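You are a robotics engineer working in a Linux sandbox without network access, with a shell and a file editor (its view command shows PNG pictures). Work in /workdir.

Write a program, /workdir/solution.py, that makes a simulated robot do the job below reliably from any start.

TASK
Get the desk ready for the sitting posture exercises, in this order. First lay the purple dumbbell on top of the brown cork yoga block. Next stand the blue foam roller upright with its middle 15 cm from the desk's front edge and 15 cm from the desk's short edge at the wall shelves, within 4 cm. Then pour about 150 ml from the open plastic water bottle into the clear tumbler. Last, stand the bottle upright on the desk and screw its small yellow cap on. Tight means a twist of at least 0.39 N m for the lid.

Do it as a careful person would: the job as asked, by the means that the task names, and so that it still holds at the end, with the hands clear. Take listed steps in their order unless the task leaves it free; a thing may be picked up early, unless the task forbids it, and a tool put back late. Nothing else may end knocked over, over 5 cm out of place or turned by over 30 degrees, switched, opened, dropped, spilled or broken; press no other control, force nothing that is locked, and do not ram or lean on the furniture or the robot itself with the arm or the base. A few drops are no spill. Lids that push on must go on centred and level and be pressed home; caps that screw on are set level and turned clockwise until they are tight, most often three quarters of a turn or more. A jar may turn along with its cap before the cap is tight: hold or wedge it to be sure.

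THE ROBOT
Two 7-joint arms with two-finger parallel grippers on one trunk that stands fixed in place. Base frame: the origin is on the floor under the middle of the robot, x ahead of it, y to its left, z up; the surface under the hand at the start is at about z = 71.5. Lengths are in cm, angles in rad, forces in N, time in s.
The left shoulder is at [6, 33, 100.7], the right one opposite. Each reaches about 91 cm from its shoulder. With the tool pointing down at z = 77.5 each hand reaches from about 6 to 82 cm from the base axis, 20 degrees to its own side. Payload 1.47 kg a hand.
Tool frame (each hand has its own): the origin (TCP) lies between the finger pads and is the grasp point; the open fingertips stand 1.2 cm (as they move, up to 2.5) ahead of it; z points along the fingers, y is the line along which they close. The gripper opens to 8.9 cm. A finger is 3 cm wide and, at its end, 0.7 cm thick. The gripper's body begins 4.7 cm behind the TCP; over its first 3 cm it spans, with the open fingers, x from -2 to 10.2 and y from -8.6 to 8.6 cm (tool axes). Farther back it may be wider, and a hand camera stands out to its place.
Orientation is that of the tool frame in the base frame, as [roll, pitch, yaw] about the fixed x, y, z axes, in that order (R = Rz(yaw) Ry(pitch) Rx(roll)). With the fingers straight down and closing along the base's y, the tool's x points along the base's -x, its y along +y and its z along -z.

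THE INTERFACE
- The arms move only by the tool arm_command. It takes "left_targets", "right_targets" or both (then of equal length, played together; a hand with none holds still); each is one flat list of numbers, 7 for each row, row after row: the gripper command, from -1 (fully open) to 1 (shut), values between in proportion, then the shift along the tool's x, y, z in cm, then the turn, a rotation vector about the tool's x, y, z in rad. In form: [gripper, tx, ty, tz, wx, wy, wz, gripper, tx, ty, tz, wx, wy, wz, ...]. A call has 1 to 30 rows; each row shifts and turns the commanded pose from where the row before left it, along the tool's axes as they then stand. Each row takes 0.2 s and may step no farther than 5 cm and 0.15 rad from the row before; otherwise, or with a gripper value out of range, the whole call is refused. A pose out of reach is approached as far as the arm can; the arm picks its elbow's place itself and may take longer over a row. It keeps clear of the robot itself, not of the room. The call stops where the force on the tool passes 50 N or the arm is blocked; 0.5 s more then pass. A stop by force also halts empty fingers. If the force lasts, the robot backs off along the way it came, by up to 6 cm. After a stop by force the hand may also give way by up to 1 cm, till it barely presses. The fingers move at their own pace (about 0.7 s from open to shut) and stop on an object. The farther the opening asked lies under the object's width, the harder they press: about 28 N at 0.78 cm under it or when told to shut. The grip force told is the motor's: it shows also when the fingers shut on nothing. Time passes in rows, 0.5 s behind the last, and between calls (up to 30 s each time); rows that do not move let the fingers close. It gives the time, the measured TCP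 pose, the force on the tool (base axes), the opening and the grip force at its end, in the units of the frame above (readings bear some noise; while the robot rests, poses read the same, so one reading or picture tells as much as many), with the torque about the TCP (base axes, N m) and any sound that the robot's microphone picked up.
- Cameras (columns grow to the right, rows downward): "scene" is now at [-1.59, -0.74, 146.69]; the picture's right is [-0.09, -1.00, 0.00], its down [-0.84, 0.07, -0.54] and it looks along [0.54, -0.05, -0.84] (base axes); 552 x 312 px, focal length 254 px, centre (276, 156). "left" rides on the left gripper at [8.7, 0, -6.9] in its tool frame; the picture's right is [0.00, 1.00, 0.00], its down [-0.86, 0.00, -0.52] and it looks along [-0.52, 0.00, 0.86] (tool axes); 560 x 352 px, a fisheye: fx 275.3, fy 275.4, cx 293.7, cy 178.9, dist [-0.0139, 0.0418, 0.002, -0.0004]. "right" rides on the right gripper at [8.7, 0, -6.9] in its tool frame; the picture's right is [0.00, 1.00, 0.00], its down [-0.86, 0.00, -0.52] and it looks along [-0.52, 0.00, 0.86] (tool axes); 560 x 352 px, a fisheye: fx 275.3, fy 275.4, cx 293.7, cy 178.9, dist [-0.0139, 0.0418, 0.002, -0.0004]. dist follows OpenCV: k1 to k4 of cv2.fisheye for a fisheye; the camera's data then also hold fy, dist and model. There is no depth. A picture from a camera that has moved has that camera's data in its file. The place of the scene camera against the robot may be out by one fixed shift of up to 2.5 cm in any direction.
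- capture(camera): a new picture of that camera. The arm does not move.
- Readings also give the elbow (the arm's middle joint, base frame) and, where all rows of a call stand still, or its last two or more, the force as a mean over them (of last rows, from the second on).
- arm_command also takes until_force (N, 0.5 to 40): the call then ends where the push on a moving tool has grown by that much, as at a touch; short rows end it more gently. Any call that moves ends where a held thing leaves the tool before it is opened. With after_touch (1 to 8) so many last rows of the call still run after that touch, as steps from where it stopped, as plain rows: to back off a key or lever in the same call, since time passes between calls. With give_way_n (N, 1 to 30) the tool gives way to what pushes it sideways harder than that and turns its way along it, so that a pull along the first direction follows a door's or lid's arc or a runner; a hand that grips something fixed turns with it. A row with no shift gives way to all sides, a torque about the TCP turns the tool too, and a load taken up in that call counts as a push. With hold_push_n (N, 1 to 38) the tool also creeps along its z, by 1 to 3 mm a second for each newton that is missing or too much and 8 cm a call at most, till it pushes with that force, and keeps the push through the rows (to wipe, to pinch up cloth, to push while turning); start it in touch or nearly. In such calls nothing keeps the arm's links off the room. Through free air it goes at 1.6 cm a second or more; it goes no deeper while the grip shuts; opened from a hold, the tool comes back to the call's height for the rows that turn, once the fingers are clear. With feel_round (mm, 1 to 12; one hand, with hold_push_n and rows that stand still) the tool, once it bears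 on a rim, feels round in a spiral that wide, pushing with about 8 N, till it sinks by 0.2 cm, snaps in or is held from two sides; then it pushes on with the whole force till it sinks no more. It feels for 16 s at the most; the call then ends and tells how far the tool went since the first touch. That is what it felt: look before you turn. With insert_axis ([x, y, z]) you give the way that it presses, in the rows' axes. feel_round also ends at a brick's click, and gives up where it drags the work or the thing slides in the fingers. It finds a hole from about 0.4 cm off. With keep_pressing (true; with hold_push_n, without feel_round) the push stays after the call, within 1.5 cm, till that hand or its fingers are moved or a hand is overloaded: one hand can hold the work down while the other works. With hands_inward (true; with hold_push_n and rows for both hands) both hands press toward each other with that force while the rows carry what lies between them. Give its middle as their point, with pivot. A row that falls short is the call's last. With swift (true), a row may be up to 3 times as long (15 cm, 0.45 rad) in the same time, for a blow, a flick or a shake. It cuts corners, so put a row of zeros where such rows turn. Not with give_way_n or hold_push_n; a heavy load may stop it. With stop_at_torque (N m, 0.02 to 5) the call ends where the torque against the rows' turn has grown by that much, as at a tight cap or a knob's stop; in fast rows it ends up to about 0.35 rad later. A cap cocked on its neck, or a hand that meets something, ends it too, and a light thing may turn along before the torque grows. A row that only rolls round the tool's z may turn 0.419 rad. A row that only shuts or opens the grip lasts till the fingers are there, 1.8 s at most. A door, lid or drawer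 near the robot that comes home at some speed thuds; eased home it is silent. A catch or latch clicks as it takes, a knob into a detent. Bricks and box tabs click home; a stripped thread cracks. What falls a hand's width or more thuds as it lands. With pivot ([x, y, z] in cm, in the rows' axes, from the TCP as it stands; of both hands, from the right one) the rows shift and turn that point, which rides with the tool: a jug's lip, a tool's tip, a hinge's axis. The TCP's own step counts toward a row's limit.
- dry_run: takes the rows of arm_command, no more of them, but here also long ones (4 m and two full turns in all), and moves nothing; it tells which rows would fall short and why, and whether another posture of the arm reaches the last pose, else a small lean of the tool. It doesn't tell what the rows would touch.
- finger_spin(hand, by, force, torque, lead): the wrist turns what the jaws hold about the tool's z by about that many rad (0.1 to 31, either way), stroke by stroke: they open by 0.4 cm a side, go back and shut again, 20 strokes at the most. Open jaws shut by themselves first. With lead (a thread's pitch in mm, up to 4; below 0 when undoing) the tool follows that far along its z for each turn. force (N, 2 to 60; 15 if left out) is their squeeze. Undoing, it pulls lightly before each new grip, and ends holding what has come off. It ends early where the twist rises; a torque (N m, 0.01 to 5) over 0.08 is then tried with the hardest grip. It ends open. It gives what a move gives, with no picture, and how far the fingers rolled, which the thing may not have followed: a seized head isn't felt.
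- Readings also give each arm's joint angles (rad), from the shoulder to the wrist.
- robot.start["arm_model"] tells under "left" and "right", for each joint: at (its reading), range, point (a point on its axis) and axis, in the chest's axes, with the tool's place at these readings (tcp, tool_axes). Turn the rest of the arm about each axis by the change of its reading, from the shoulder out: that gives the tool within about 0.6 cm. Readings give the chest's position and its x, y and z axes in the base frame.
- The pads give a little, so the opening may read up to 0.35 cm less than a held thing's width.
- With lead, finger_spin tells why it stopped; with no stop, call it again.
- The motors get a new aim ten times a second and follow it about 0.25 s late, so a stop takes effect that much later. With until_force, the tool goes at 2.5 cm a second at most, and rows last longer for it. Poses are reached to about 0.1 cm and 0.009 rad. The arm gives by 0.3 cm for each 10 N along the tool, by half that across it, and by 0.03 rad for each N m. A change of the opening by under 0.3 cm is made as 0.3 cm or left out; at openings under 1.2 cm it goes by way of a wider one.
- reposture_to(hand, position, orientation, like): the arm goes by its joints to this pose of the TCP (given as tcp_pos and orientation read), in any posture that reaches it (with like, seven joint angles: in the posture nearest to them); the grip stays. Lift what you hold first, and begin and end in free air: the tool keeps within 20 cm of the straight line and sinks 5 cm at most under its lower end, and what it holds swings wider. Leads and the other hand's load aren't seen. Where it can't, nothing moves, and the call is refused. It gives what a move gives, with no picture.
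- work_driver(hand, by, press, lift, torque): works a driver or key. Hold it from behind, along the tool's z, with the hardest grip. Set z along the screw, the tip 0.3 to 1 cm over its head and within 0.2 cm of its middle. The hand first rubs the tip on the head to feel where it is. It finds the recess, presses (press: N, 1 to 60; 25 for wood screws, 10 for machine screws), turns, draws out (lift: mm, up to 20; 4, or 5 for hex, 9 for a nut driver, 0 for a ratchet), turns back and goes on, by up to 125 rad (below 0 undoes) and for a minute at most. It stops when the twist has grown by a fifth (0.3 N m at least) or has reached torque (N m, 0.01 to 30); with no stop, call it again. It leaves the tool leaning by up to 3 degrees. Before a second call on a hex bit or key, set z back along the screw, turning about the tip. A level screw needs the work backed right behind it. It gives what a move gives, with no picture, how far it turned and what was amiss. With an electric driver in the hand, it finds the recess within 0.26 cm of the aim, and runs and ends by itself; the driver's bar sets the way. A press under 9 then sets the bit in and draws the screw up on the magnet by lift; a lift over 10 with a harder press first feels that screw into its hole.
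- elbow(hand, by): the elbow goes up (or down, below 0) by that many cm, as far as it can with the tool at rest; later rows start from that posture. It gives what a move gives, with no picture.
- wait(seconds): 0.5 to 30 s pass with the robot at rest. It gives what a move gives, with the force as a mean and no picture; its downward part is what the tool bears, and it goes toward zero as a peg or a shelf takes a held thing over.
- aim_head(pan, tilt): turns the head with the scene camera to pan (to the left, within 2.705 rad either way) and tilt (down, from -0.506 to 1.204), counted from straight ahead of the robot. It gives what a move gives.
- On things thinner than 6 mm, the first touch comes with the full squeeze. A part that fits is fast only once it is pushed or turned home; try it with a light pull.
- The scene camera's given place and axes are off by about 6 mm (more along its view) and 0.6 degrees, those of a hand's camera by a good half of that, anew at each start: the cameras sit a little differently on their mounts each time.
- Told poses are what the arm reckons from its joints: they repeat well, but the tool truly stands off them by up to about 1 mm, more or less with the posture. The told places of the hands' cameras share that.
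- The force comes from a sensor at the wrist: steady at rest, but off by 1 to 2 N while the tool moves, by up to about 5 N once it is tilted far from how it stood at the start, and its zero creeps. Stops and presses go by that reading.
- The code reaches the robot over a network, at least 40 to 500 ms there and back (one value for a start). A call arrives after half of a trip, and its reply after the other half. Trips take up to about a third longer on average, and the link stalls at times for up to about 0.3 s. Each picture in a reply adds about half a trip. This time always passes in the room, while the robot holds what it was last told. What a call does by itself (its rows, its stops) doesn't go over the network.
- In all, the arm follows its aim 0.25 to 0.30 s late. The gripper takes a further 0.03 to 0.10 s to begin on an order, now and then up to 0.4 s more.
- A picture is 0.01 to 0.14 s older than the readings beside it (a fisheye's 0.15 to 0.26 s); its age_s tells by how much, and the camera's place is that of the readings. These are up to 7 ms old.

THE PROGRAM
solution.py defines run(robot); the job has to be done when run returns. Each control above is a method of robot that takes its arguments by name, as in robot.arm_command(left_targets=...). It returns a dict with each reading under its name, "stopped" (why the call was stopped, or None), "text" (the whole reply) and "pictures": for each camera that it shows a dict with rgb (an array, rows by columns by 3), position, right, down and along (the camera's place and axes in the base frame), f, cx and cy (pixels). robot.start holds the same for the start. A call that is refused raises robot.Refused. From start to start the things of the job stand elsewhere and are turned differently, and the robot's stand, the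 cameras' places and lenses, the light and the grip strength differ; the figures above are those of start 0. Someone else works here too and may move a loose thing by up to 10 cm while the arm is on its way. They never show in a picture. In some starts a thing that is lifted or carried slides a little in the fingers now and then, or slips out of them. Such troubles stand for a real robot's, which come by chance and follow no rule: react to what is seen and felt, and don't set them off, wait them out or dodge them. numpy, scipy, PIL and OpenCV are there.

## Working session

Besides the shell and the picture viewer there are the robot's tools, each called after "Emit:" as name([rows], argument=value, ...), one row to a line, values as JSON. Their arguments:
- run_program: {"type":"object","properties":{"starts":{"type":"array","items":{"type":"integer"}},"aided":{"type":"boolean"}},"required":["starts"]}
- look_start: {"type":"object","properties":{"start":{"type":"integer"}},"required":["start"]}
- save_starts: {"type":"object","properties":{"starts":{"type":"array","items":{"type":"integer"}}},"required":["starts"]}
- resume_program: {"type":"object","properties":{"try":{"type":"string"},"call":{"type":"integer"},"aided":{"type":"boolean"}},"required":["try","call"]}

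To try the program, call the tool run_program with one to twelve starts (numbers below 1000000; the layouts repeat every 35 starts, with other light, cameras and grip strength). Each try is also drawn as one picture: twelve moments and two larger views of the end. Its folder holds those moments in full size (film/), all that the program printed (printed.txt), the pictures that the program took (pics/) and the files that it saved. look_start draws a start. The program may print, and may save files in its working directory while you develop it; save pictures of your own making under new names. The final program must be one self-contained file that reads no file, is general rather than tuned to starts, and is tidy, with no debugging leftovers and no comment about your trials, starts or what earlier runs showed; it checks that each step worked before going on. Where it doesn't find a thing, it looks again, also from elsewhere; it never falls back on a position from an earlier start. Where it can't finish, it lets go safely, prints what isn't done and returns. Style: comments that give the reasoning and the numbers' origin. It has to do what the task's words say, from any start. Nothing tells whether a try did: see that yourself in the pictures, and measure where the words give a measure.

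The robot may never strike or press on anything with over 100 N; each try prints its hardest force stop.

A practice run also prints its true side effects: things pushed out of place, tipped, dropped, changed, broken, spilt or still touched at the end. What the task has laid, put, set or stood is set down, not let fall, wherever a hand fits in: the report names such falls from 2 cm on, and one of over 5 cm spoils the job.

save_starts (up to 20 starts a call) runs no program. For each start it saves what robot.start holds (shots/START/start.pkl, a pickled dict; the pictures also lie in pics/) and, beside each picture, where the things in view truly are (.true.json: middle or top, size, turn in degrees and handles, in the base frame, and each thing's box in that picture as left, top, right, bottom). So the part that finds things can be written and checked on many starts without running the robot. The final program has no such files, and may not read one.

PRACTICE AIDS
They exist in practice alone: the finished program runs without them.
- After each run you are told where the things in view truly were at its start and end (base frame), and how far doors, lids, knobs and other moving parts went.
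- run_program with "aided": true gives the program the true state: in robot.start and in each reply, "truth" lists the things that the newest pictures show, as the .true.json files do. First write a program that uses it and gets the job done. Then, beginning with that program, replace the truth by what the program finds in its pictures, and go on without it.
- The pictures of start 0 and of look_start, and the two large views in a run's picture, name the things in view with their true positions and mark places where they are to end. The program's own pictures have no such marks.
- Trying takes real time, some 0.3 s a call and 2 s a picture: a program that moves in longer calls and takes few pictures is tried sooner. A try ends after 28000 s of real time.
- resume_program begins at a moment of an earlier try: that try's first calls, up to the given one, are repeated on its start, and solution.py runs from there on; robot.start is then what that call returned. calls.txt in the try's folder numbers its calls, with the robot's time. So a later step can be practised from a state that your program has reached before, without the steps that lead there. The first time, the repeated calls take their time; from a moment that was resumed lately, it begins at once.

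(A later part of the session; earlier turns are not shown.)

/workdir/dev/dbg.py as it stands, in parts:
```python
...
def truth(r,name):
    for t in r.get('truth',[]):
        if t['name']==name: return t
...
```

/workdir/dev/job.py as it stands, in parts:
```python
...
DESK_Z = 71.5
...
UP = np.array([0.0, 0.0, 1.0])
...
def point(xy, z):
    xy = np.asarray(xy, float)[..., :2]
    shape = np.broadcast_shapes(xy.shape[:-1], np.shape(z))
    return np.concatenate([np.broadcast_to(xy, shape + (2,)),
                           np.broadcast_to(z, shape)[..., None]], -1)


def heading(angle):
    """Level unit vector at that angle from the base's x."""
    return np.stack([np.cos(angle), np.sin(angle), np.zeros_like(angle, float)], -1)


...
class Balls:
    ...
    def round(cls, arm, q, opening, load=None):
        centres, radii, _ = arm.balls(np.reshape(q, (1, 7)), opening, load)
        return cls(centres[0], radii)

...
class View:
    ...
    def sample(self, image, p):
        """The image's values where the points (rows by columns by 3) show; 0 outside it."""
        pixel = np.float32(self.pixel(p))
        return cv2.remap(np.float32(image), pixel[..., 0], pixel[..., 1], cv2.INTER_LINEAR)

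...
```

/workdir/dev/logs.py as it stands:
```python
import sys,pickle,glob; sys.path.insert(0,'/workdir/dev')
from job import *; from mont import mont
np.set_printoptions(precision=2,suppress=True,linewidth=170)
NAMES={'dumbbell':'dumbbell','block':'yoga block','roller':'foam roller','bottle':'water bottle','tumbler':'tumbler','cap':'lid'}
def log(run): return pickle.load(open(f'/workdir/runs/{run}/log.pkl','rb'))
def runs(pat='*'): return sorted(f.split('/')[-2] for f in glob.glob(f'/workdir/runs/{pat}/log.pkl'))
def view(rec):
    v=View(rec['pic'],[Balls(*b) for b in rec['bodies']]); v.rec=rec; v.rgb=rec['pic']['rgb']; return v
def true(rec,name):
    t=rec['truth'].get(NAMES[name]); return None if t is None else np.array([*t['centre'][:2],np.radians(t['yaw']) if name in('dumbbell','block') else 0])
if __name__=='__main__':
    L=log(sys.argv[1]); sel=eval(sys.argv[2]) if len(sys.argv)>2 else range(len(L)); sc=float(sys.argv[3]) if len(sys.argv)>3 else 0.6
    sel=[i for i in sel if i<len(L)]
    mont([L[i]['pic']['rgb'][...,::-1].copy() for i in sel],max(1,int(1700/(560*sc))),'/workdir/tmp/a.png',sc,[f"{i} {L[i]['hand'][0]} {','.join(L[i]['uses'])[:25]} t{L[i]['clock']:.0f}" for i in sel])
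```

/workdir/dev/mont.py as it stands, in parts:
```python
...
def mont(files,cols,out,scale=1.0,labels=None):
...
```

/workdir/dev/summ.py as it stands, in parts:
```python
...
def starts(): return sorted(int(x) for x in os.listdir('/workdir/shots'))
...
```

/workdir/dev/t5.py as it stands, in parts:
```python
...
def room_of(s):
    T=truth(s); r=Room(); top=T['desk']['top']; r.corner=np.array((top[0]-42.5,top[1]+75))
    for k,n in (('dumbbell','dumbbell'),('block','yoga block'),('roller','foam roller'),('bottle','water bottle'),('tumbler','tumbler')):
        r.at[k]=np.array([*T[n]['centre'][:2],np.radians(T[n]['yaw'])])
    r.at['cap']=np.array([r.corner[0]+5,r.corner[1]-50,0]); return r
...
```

View /workdir/tmp/b.png

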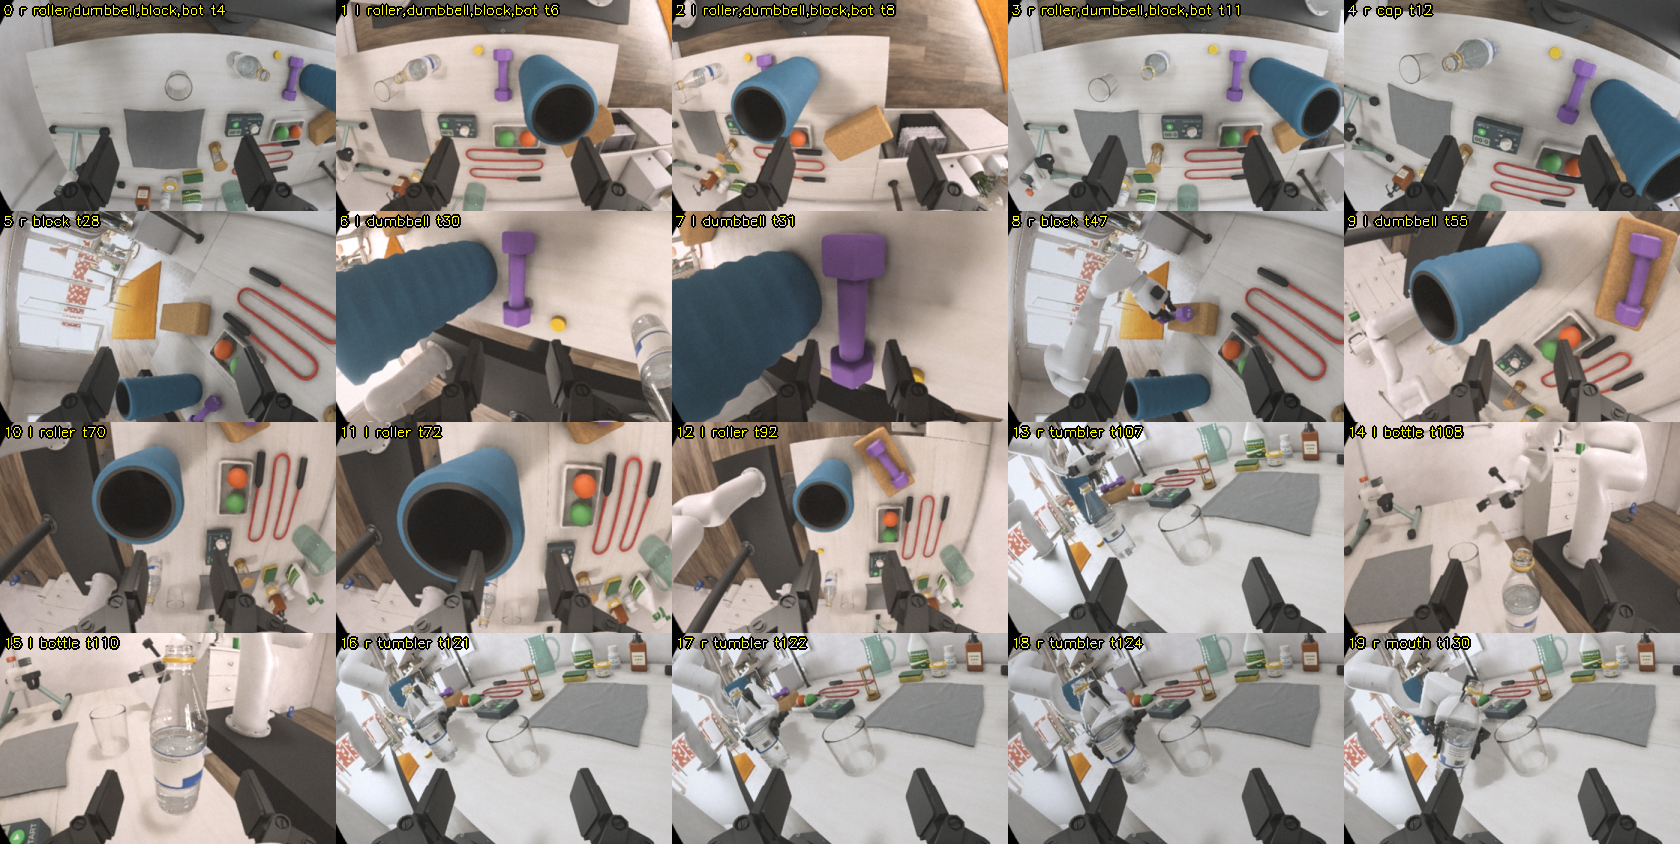

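View /workdir/tmp/a.png

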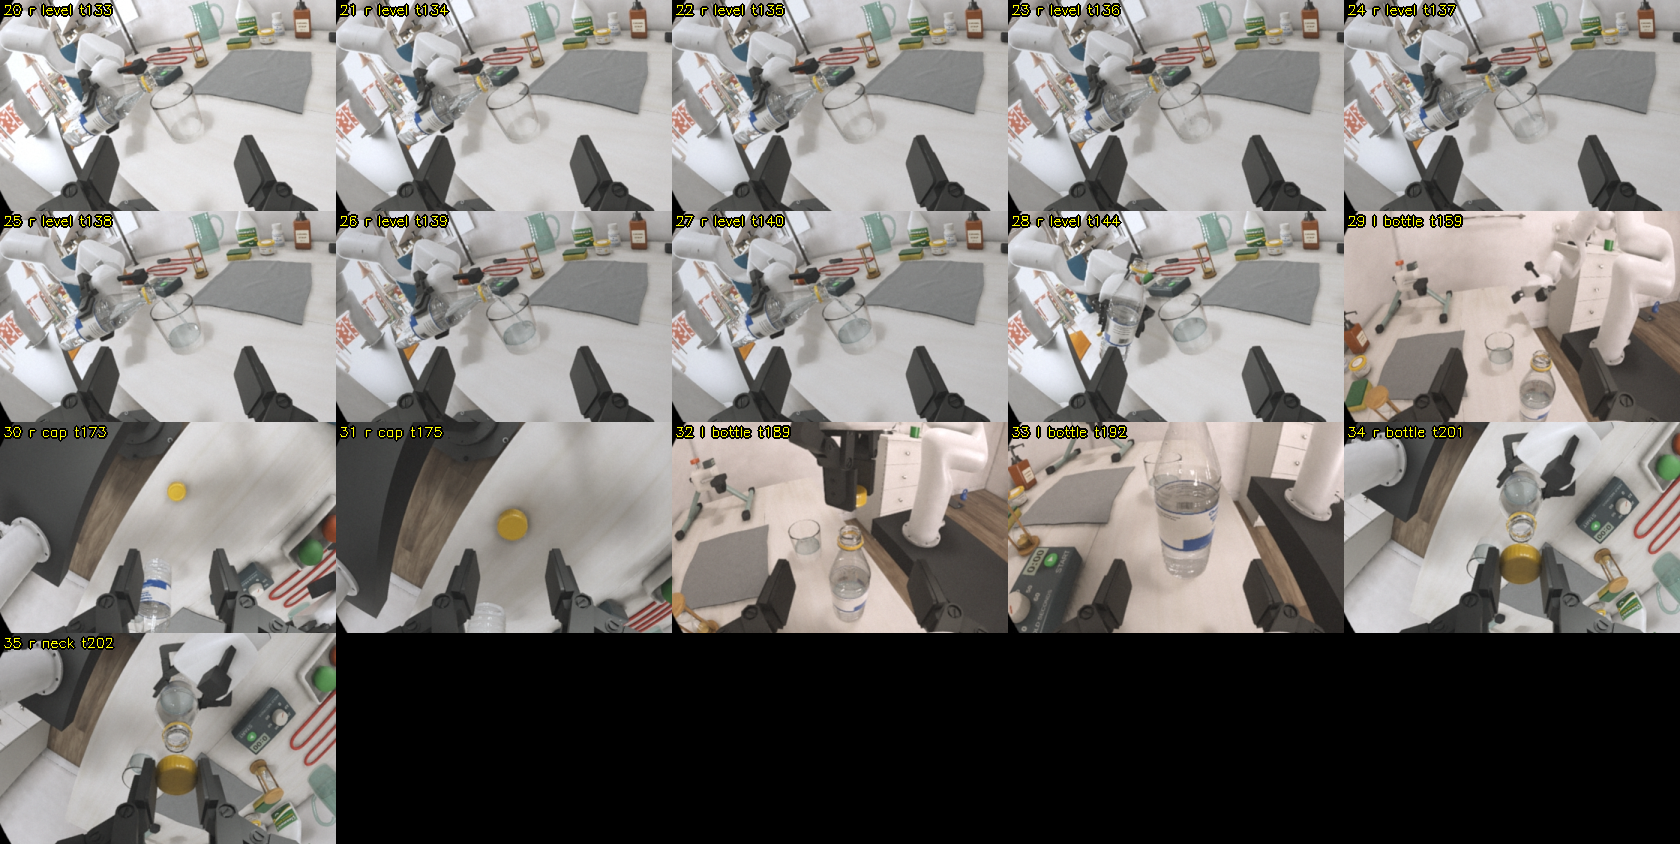

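```bash
cd /workdir; cat dev/lv.py dev/dbg.py dev/summ.py dev/mont.py; cd dev; python3 lv.py 014_start0 014_start3; python3 - <<'E'
import sys; sys.path.insert(0,'/workdir/dev')
from t5 import *
for s in starts()[:35]:
    if s>34: continue
    r=room_of(s); T=truth(s)
    print(s,r.corner,*[(k[:4],tuple(np.round(r.at[k][:2]-r.corner,0))) for k in ('dumbbell','block','roller','bottle','tumbler')], [ (np.round(np.array(T['lid']['centre'][:2])-r.corner)) if 'lid' in T else None])
E
```

```text
from logs import *; from dbg import sideview
ims=[];lab=[]
for r in sys.argv[1:]:
    L=log(r); idx=[x['i'] for x in L if 'level' in x['uses'] or 'mouth' in x['uses']]
    for i in [idx[0]]+idx[2:-1][::max(1,len(idx)//3)][:3]+idx[-2:]:
        v=view(L[i]); ims.append(sideview(v,true(L[i],'tumbler'),-3,14,5,0.037)); lab.append(f"{r} {i} {np.degrees(L[i]['tilt']):.1f}")
mont(ims,6,'/workdir/tmp/a.png',1,lab)
import numpy as np, pickle, time
np.set_printoptions(precision=2,suppress=True,linewidth=170)
def truth(r,name):
    for t in r.get('truth',[]):
        if t['name']==name: return t
import json,cv2
def loadpic(f):
    d=json.load(open(f[:-4]+'.json')); d['rgb']=cv2.imread(f)[...,::-1].copy(); return d
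def sideview(v,xy,z0,z1,hw,res=0.03):
    d=np.array([xy[0],xy[1],0.])-v.position; d[2]=0; d/=np.linalg.norm(d); r=np.array([d[1],-d[0],0])
    Z,U=np.meshgrid(np.arange(z1,z0,-res),np.arange(-hw,hw,res),indexing='ij')
    P=np.array([xy[0],xy[1],71.5])+U[...,None]*r+Z[...,None]*np.array([0,0,1.])
    uv=v.pixel(P).astype(np.float32); im=cv2.remap(v.rgb[...,::-1].copy(),uv[...,0],uv[...,1],cv2.INTER_CUBIC)
    for z in range(int(z0),int(z1)+1):
        y=int((z1-z)/res); cv2.line(im,(0,y),(14,y),(0,0,255),1); cv2.putText(im,str(z),(14,y+4),0,0.4,(0,0,255),1)
    for u in range(-int(hw),int(hw)+1):
        x=int((u+hw)/res)
        for z in range(int(z0),int(z1)+1): cv2.circle(im,(x,int((z1-z)/res)),1,(0,0,255),-1)
    return im
def topview(v,z,xy,hw,res=0.03):
    X,Y=np.meshgrid(np.arange(hw,-hw,-res),np.arange(hw,-hw,-res),indexing='ij')
    uv=v.pixel(np.stack([X+xy[0],Y+xy[1],np.full_like(X,z)],-1)).astype(np.float32)
    im=cv2.remap(v.rgb[...,::-1].copy(),uv[...,0],uv[...,1],cv2.INTER_CUBIC)
    for a in range(-int(hw),int(hw)+1):
        for b in range(-int(hw),int(hw)+1): cv2.circle(im,(int((hw-a)/res),int((hw-b)/res)),1,(0,0,255),-1)
    return im
import pickle,json,glob,os,numpy as np
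def truth(s):
    T={}
    for c in ['scene','left','right']:
        for t in json.load(open(f'/workdir/shots/{s}/pics/000_{c}.true.json'))['things']:
            T[t['name']]=t
    return T
def starts(): return sorted(int(x) for x in os.listdir('/workdir/shots'))
def load(s): return pickle.load(open(f'/workdir/shots/{s}/start.pkl','rb'))
if __name__=='__main__':
  names=set()
  for s in starts():
    T=truth(s); d=load(s); names|=set(T)
    def f(n):
        t=T.get(n)
        if not t: return n+' none'
        return f"{n[:4]} {t.get('centre',t.get('top'))} {t['size']} {t['yaw']:.0f} {t.get('tilt') or ''}"
    print(s,'|'.join(f(n) for n in ['dumbbell','yoga block','foam roller']))
    print('    ','|'.join(f(n) for n in ['desk','water bottle','tumbler']))
  print(names)
import sys,cv2,numpy as np
def mont(files,cols,out,scale=1.0,labels=None):
    ims=[]
    for i,f in enumerate(files):
        im=cv2.imread(f) if isinstance(f,str) else f.copy()
        if scale!=1: im=cv2.resize(im,None,fx=scale,fy=scale,interpolation=cv2.INTER_CUBIC if scale>1 else cv2.INTER_AREA)
        l=labels[i] if labels else (f[-28:] if isinstance(f,str) else '')
        cv2.putText(im,str(l),(3,14),0,0.45,(0,0,0),3);cv2.putText(im,str(l),(3,14),0,0.45,(0,255,255),1)
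        ims.append(im)
    h=max(i.shape[0] for i in ims);w=max(i.shape[1] for i in ims)
    rows=(len(ims)+cols-1)//cols
    M=np.zeros((rows*h,cols*w,3),np.uint8)
    for k,im in enumerate(ims):
        M[k//cols*h:k//cols*h+im.shape[0],k%cols*w:k%cols*w+im.shape[1]]=im
    cv2.imwrite(out,M)
if __name__=='__main__':
    mont(sys.argv[4:],int(sys.argv[2]),sys.argv[1],float(sys.argv[3]))
0 [24. 45.] ('dumb', (np.float64(13.0), np.float64(-42.0))) ('bloc', (np.float64(34.0), np.float64(-10.0))) ('roll', (np.float64(13.0), np.float64(-30.0))) ('bott', (np.float64(8.0), np.float64(-67.0))) ('tumb', (np.float64(15.0), np.float64(-86.0))) [None]
1 [24. 45.] ('dumb', (np.float64(20.0), np.float64(-45.0))) ('bloc', (np.float64(50.0), np.float64(-10.0))) ('roll', (np.float64(22.0), np.float64(-30.0))) ('bott', (np.float64(22.0), np.float64(-56.0))) ('tumb', (np.float64(10.0), np.float64(-90.0))) [array([  5., -50.])]
2 [29. 50.] ('dumb', (np.float64(10.0), np.float64(-42.0))) ('bloc', (np.float64(54.0), np.float64(-12.0))) ('roll', (np.float64(13.0), np.float64(-23.0))) ('bott', (np.float64(6.0), np.float64(-65.0))) ('tumb', (np.float64(12.0), np.float64(-82.0))) [array([  5., -50.])]
3 [24. 40.] ('dumb', (np.float64(13.0), np.float64(-42.0))) ('bloc', (np.float64(31.0), np.float64(-12.0))) ('roll', (np.float64(13.0), np.float64(-30.0))) ('bott', (np.float64(20.0), np.float64(-51.0))) ('tumb', (np.float64(21.0), np.float64(-68.0))) [array([  5., -50.])]
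4 [24. 45.] ('dumb', (np.float64(13.0), np.float64(-42.0))) ('bloc', (np.float64(31.0), np.float64(-9.0))) ('roll', (np.float64(13.0), np.float64(-30.0))) ('bott', (np.float64(8.0), np.float64(-58.0))) ('tumb', (np.float64(18.0), np.float64(-61.0))) [array([  5., -50.])]
5 [29. 45.] ('dumb', (np.float64(13.0), np.float64(-42.0))) ('bloc', (np.float64(52.0), np.float64(-16.0))) ('roll', (np.float64(9.0), np.float64(-26.0))) ('bott', (np.float64(14.0), np.float64(-63.0))) ('tumb', (np.float64(18.0), np.float64(-89.0))) [array([  5., -50.])]
6 [24. 40.] ('dumb', (np.float64(13.0), np.float64(-42.0))) ('bloc', (np.float64(48.0), np.float64(-10.0))) ('roll', (np.float64(17.0), np.float64(-24.0))) ('bott', (np.float64(12.0), np.float64(-53.0))) ('tumb', (np.float64(16.0), np.float64(-70.0))) [array([  5., -50.])]
7 [29. 45.] ('dumb', (np.float64(13.0), np.float64(-42.0))) ('bloc', (np.float64(45.0), np.float64(-12.0))) ('roll', (np.float64(20.0), np.float64(-30.0))) ('bott', (np.float64(14.0), np.float64(-57.0))) ('tumb', (np.float64(17.0), np.float64(-70.0))) [array([  5., -50.])]
9 [29. 45.] ('dumb', (np.float64(22.0), np.float64(-47.0))) ('bloc', (np.float64(50.0), np.float64(-13.0))) ('roll', (np.float64(15.0), np.float64(-25.0))) ('bott', (np.float64(18.0), np.float64(-59.0))) ('tumb', (np.float64(5.0), np.float64(-88.0))) [array([  5., -50.])]
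10 [24. 45.] ('dumb', (np.float64(9.0), np.float64(-43.0))) ('bloc', (np.float64(52.0), np.float64(-14.0))) ('roll', (np.float64(19.0), np.float64(-26.0))) ('bott', (np.float64(18.0), np.float64(-52.0))) ('tumb', (np.float64(12.0), np.float64(-63.0))) [array([  5., -50.])]
11 [24. 40.] ('dumb', (np.float64(14.0), np.float64(-42.0))) ('bloc', (np.float64(42.0), np.float64(-11.0))) ('roll', (np.float64(7.0), np.float64(-27.0))) ('bott', (np.float64(11.0), np.float64(-55.0))) ('tumb', (np.float64(7.0), np.float64(-80.0))) [array([  5., -50.])]
12 [19. 45.] ('dumb', (np.float64(13.0), np.float64(-42.0))) ('bloc', (np.float64(39.0), np.float64(-9.0))) ('roll', (np.float64(7.0), np.float64(-27.0))) ('bott', (np.float64(13.0), np.float64(-56.0))) ('tumb', (np.float64(16.0), np.float64(-74.0))) [None]
13 [24. 45.] ('dumb', (np.float64(13.0), np.float64(-42.0))) ('bloc', (np.float64(42.0), np.float64(-6.0))) ('roll', (np.float64(20.0), np.float64(-28.0))) ('bott', (np.float64(11.0), np.float64(-62.0))) ('tumb', (np.float64(5.0), np.float64(-73.0))) [array([  5., -50.])]
15 [19. 40.] ('dumb', (np.float64(21.0), np.float64(-42.0))) ('bloc', (np.float64(51.0), np.float64(-9.0))) ('roll', (np.float64(20.0), np.float64(-24.0))) ('bott', (np.float64(11.0), np.float64(-64.0))) ('tumb', (np.float64(17.0), np.float64(-89.0))) [array([  5., -50.])]
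16 [29. 40.] ('dumb', (np.float64(25.0), np.float64(-37.0))) ('bloc', (np.float64(53.0), np.float64(-7.0))) ('roll', (np.float64(9.0), np.float64(-22.0))) ('bott', (np.float64(5.0), np.float64(-64.0))) ('tumb', (np.float64(16.0), np.float64(-70.0))) [array([  5., -50.])]
17 [24. 45.] ('dumb', (np.float64(16.0), np.float64(-57.0))) ('bloc', (np.float64(41.0), np.float64(-14.0))) ('roll', (np.float64(19.0), np.float64(-6.0))) ('bott', (np.float64(23.0), np.float64(-31.0))) ('tumb', (np.float64(10.0), np.float64(-73.0))) [array([  5., -50.])]
18 [29. 40.] ('dumb', (np.float64(26.0), np.float64(-39.0))) ('bloc', (np.float64(50.0), np.float64(-11.0))) ('roll', (np.float64(13.0), np.float64(-27.0))) ('bott', (np.float64(12.0), np.float64(-58.0))) ('tumb', (np.float64(13.0), np.float64(-78.0))) [array([  5., -50.])]
19 [19. 40.] ('dumb', (np.float64(13.0), np.float64(-42.0))) ('bloc', (np.float64(53.0), np.float64(-11.0))) ('roll', (np.float64(17.0), np.float64(-26.0))) ('bott', (np.float64(20.0), np.float64(-52.0))) ('tumb', (np.float64(9.0), np.float64(-73.0))) [array([  5., -50.])]
20 [24. 40.] ('dumb', (np.float64(13.0), np.float64(-42.0))) ('bloc', (np.float64(32.0), np.float64(-9.0))) ('roll', (np.float64(15.0), np.float64(-25.0))) ('bott', (np.float64(12.0), np.float64(-57.0))) ('tumb', (np.float64(7.0), np.float64(-67.0))) [array([  5., -50.])]
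21 [29. 45.] ('dumb', (np.float64(13.0), np.float64(-42.0))) ('bloc', (np.float64(56.0), np.float64(-9.0))) ('roll', (np.float64(11.0), np.float64(-24.0))) ('bott', (np.float64(6.0), np.float64(-65.0))) ('tumb', (np.float64(16.0), np.float64(-82.0))) [array([  5., -50.])]
22 [24. 45.] ('dumb', (np.float64(11.0), np.float64(-43.0))) ('bloc', (np.float64(44.0), np.float64(-12.0))) ('roll', (np.float64(15.0), np.float64(-22.0))) ('bott', (np.float64(20.0), np.float64(-56.0))) ('tumb', (np.float64(13.0), np.float64(-73.0))) [None]
23 [19. 40.] ('dumb', (np.float64(13.0), np.float64(-42.0))) ('bloc', (np.float64(41.0), np.float64(-10.0))) ('roll', (np.float64(11.0), np.float64(-26.0))) ('bott', (np.float64(22.0), np.float64(-61.0))) ('tumb', (np.float64(7.0), np.float64(-63.0))) [None]
24 [29. 45.] ('dumb', (np.float64(13.0), np.float64(-42.0))) ('bloc', (np.float64(54.0), np.float64(-9.0))) ('roll', (np.float64(19.0), np.float64(-26.0))) ('bott', (np.float64(4.0), np.float64(-59.0))) ('tumb', (np.float64(4.0), np.float64(-72.0))) [array([  5., -50.])]
25 [24. 45.] ('dumb', (np.float64(13.0), np.float64(-42.0))) ('bloc', (np.float64(49.0), np.float64(-9.0))) ('roll', (np.float64(11.0), np.float64(-27.0))) ('bott', (np.float64(18.0), np.float64(-55.0))) ('tumb', (np.float64(11.0), np.float64(-78.0))) [None]
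26 [29. 45.] ('dumb', (np.float64(16.0), np.float64(-42.0))) ('bloc', (np.float64(31.0), np.float64(-10.0))) ('roll', (np.float64(5.0), np.float64(-29.0))) ('bott', (np.float64(8.0), np.float64(-63.0))) ('tumb', (np.float64(14.0), np.float64(-78.0))) [array([  5., -50.])]
27 [24. 45.] ('dumb', (np.float64(13.0), np.float64(-42.0))) ('bloc', (np.float64(51.0), np.float64(-9.0))) ('roll', (np.float64(15.0), np.float64(-28.0))) ('bott', (np.float64(14.0), np.float64(-56.0))) ('tumb', (np.float64(4.0), np.float64(-79.0))) [array([  5., -50.])]
28 [24. 50.] ('dumb', (np.float64(9.0), np.float64(-36.0))) ('bloc', (np.float64(50.0), np.float64(-8.0))) ('roll', (np.float64(9.0), np.float64(-9.0))) ('bott', (np.float64(16.0), np.float64(-54.0))) ('tumb', (np.float64(16.0), np.float64(-76.0))) [array([  5., -50.])]
29 [29. 40.] ('dumb', (np.float64(23.0), np.float64(-62.0))) ('bloc', (np.float64(47.0), np.float64(-10.0))) ('roll', (np.float64(8.0), np.float64(-25.0))) ('bott', (np.float64(17.0), np.float64(-45.0))) ('tumb', (np.float64(6.0), np.float64(-85.0))) [array([  5., -50.])]
30 [24. 40.] ('dumb', (np.float64(17.0), np.float64(-44.0))) ('bloc', (np.float64(38.0), np.float64(-14.0))) ('roll', (np.float64(22.0), np.float64(-25.0))) ('bott', (np.float64(20.0), np.float64(-62.0))) ('tumb', (np.float64(4.0), np.float64(-63.0))) [None]
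31 [29. 45.] ('dumb', (np.float64(13.0), np.float64(-42.0))) ('bloc', (np.float64(36.0), np.float64(-10.0))) ('roll', (np.float64(14.0), np.float64(-28.0))) ('bott', (np.float64(20.0), np.float64(-51.0))) ('tumb', (np.float64(16.0), np.float64(-88.0))) [array([  5., -50.])]
32 [24. 40.] ('dumb', (np.float64(17.0), np.float64(-55.0))) ('bloc', (np.float64(38.0), np.float64(-10.0))) ('roll', (np.float64(13.0), np.float64(-25.0))) ('bott', (np.float64(5.0), np.float64(-74.0))) ('tumb', (np.float64(20.0), np.float64(-68.0))) [array([  5., -50.])]
33 [29. 40.] ('dumb', (np.float64(25.0), np.float64(-34.0))) ('bloc', (np.float64(56.0), np.float64(-14.0))) ('roll', (np.float64(6.0), np.float64(-23.0))) ('bott', (np.float64(22.0), np.float64(-55.0))) ('tumb', (np.float64(14.0), np.float64(-77.0))) [None]
```

View /workdir/tmp/a.png

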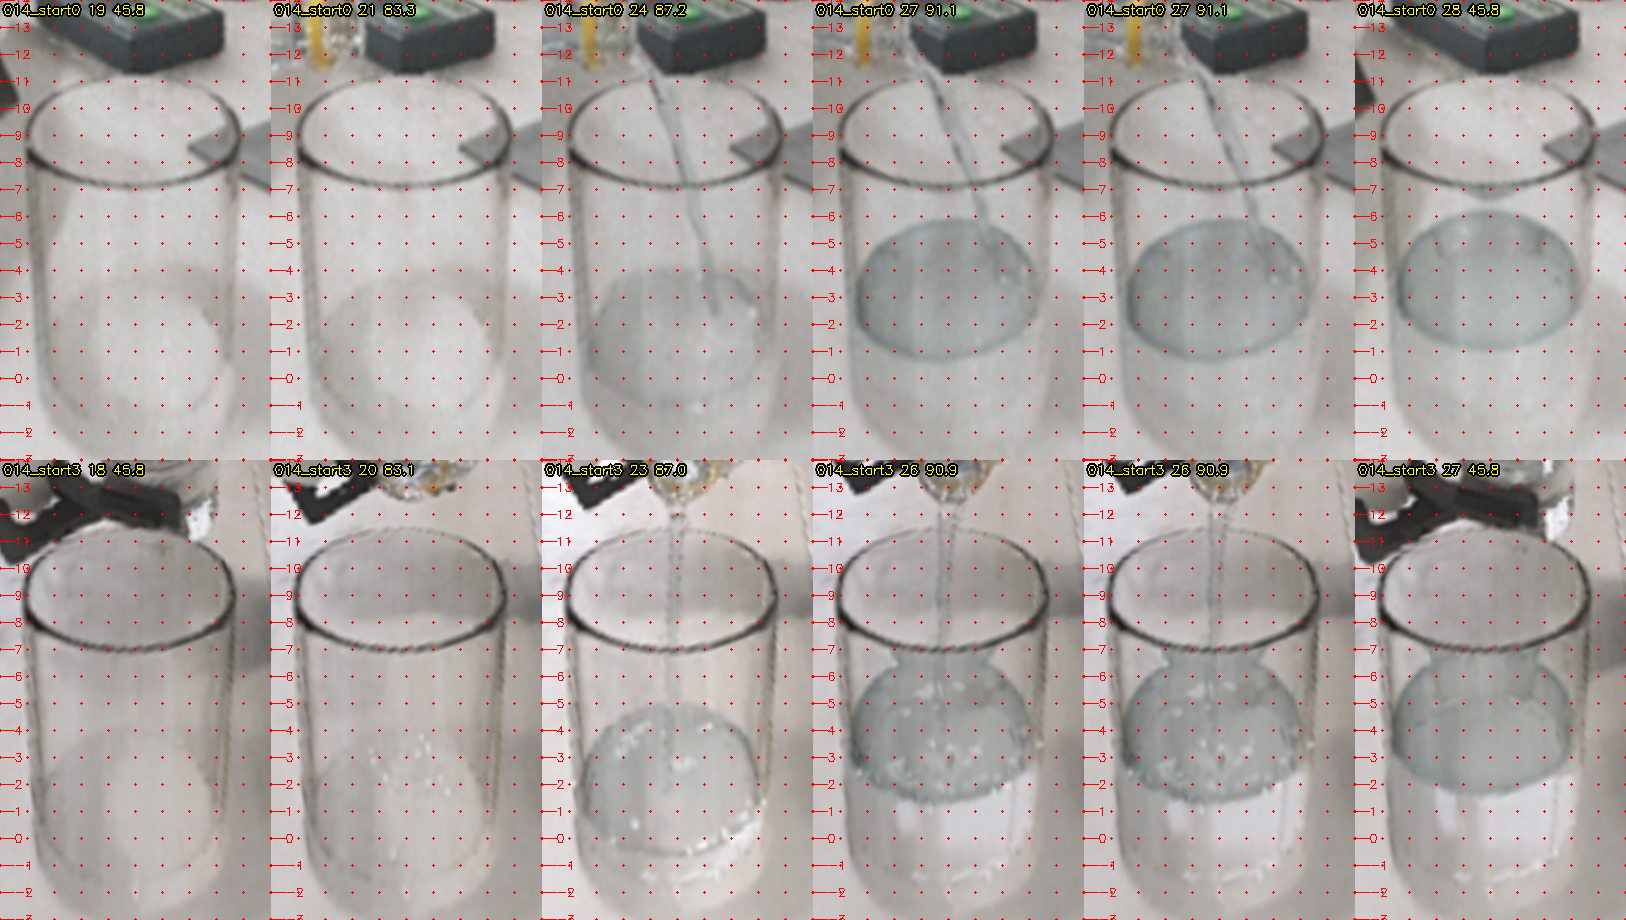

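```bash
cd /workdir/dev; cat > lv2.py <<'E'
from logs import *
def wall(view,at,zs,phis):
    b=np.arctan2(*(view.position[:2]-at[:2])[::-1])
    r=np.interp(zs,(1.2,9.2),(3.3,3.75))
    return point(at,DESK_Z)+r[:,None,None]*heading(b+phis)[None]+zs[:,None,None]*UP
zs=np.arange(0,9.5,0.05); ph=np.radians(np.arange(-70,71,2.))
ims=[];lab=[]
for r in sys.argv[1:]:
    L=log(r); idx=[x['i'] for x in L if 'level' in x['uses'] or 'mouth' in x['uses']]
    for i in idx[::max(1,len(idx)//9)][:9]+idx[-1:]:
        v=view(L[i]); P=wall(v,true(L[i],'tumbler'),zs,ph)
        a=[v.sample(x,P) for x in (v.redness,v.blueness,np.log(v.light))]
        im=np.vstack([np.clip(128+g*(x-np.median(x)),0,255)[::-1] for x,g in zip(a,(1500,1500,400))]).astype(np.uint8)
        ims.append(cv2.cvtColor(cv2.resize(im,None,fx=2.2,fy=0.8),cv2.COLOR_GRAY2BGR)); lab.append(f"{i} {np.degrees(L[i]['tilt']):.1f}")
mont(ims,10,'/workdir/tmp/a.png',1,lab)
E
python3 lv2.py 014_start0 014_start3
```

```text
(no output)
```

View /workdir/tmp/a.png

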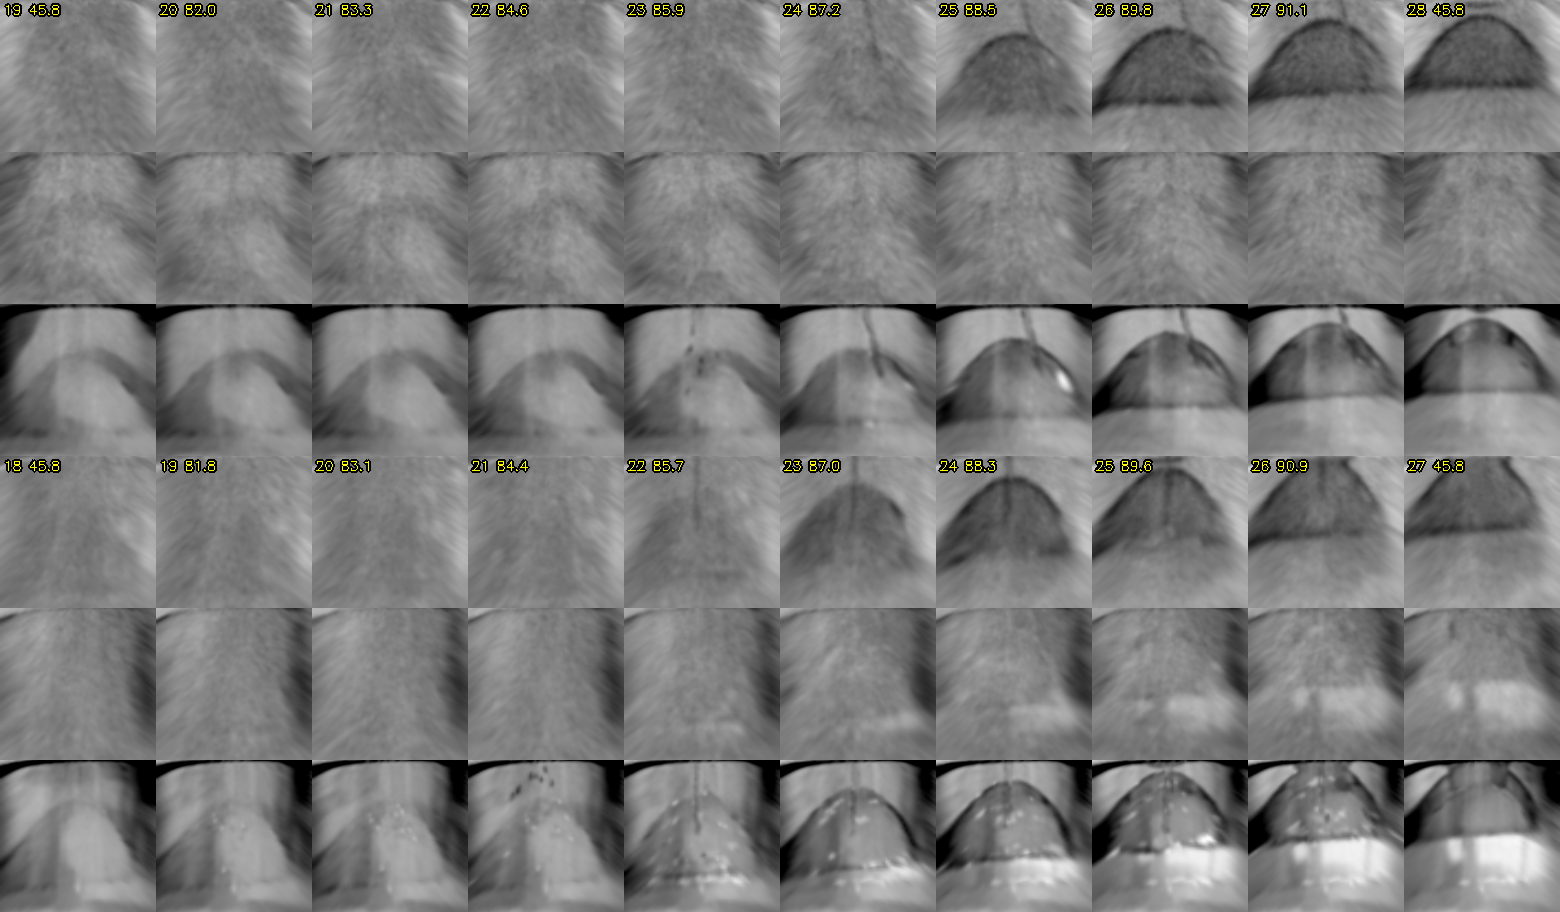

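```bash
cd /workdir/dev; python3 - <<'E'
from logs import *
L=log('014_start0')
for n in ('tumbler','water bottle','lid'):
    print(L[19]['truth'].get(n)); print(L[-1]['truth'].get(n))
print(list(L[-1]['truth']))
E
ls ../runs/014_start0; tail -30 ../runs/014_start0/calls.txt | cut -c1-200
```

```text
{'name': 'tumbler', 'centre': [39.4, -41.1, 76.1], 'size': [8.0, 7.8, 9.2], 'yaw': -98.0, 'tilt': 0, 'foot_top_z': [71.5, 80.7]}
{'name': 'tumbler', 'centre': [39.4, -41.1, 76.1], 'size': [8.0, 7.8, 9.2], 'yaw': -98.0, 'tilt': 0, 'foot_top_z': [71.5, 80.7]}
{'name': 'water bottle', 'centre': [31.7, -34.6, 83.0], 'size': [6.4, 6.4, 21.3], 'yaw': -131.0, 'tilt': 46, 'foot_top_z': [73.1, 92.8]}
{'name': 'water bottle', 'centre': [36.1, -21.9, 82.2], 'size': [6.4, 6.4, 21.3], 'yaw': -120.0, 'tilt': 0, 'foot_top_z': [71.5, 92.8]}
{'name': 'lid', 'centre': [29.0, -5.0, 72.1], 'size': [3.2, 3.2, 1.3], 'yaw': -90.0, 'tilt': 0, 'foot_top_z': [71.5, 72.8]}
{'name': 'lid', 'centre': [36.1, -21.9, 97.5], 'size': [3.2, 3.2, 1.3], 'yaw': -87.0, 'tilt': 0, 'foot_top_z': [96.8, 98.1]}
['dumbbell', 'yoga block', 'foam roller', 'desk', 'water bottle', 'tumbler', 'start key', 'timer dial', 'stretch timer', 'hourglass', 'lid', 'massage ball', 'spray bottle trigger', 'water jug', 'resistance tube', 'ball tray', 'resistance tube grip', 'face cloth', 'left pedal']
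calls.txt
film
film.png
log.pkl
pics
printed.txt
solution.py
115 170.8 s reposture_to
116 172.8 s arm_command
117 172.9 s capture
118 174.8 s arm_command
119 174.9 s capture
120 175.8 s arm_command
121 178.9 s arm_command
122 180.0 s wait
123 181.2 s arm_command
124 186.0 s arm_command
125 188.4 s reposture_to
126 189.2 s arm_command
127 189.3 s capture
128 192.4 s arm_command
129 192.5 s capture
130 193.4 s arm_command
131 197.8 s arm_command
132 198.9 s wait
133 200.6 s arm_command
134 200.7 s capture
135 201.7 s arm_command
136 201.8 s capture
137 203.3 s arm_command
138 205.3 s arm_command
139 222.6 s arm_command
140 239.4 s finger_spin
141 240.2 s arm_command
142 243.7 s arm_command
143 244.9 s arm_command
144 248.5 s arm_command
```

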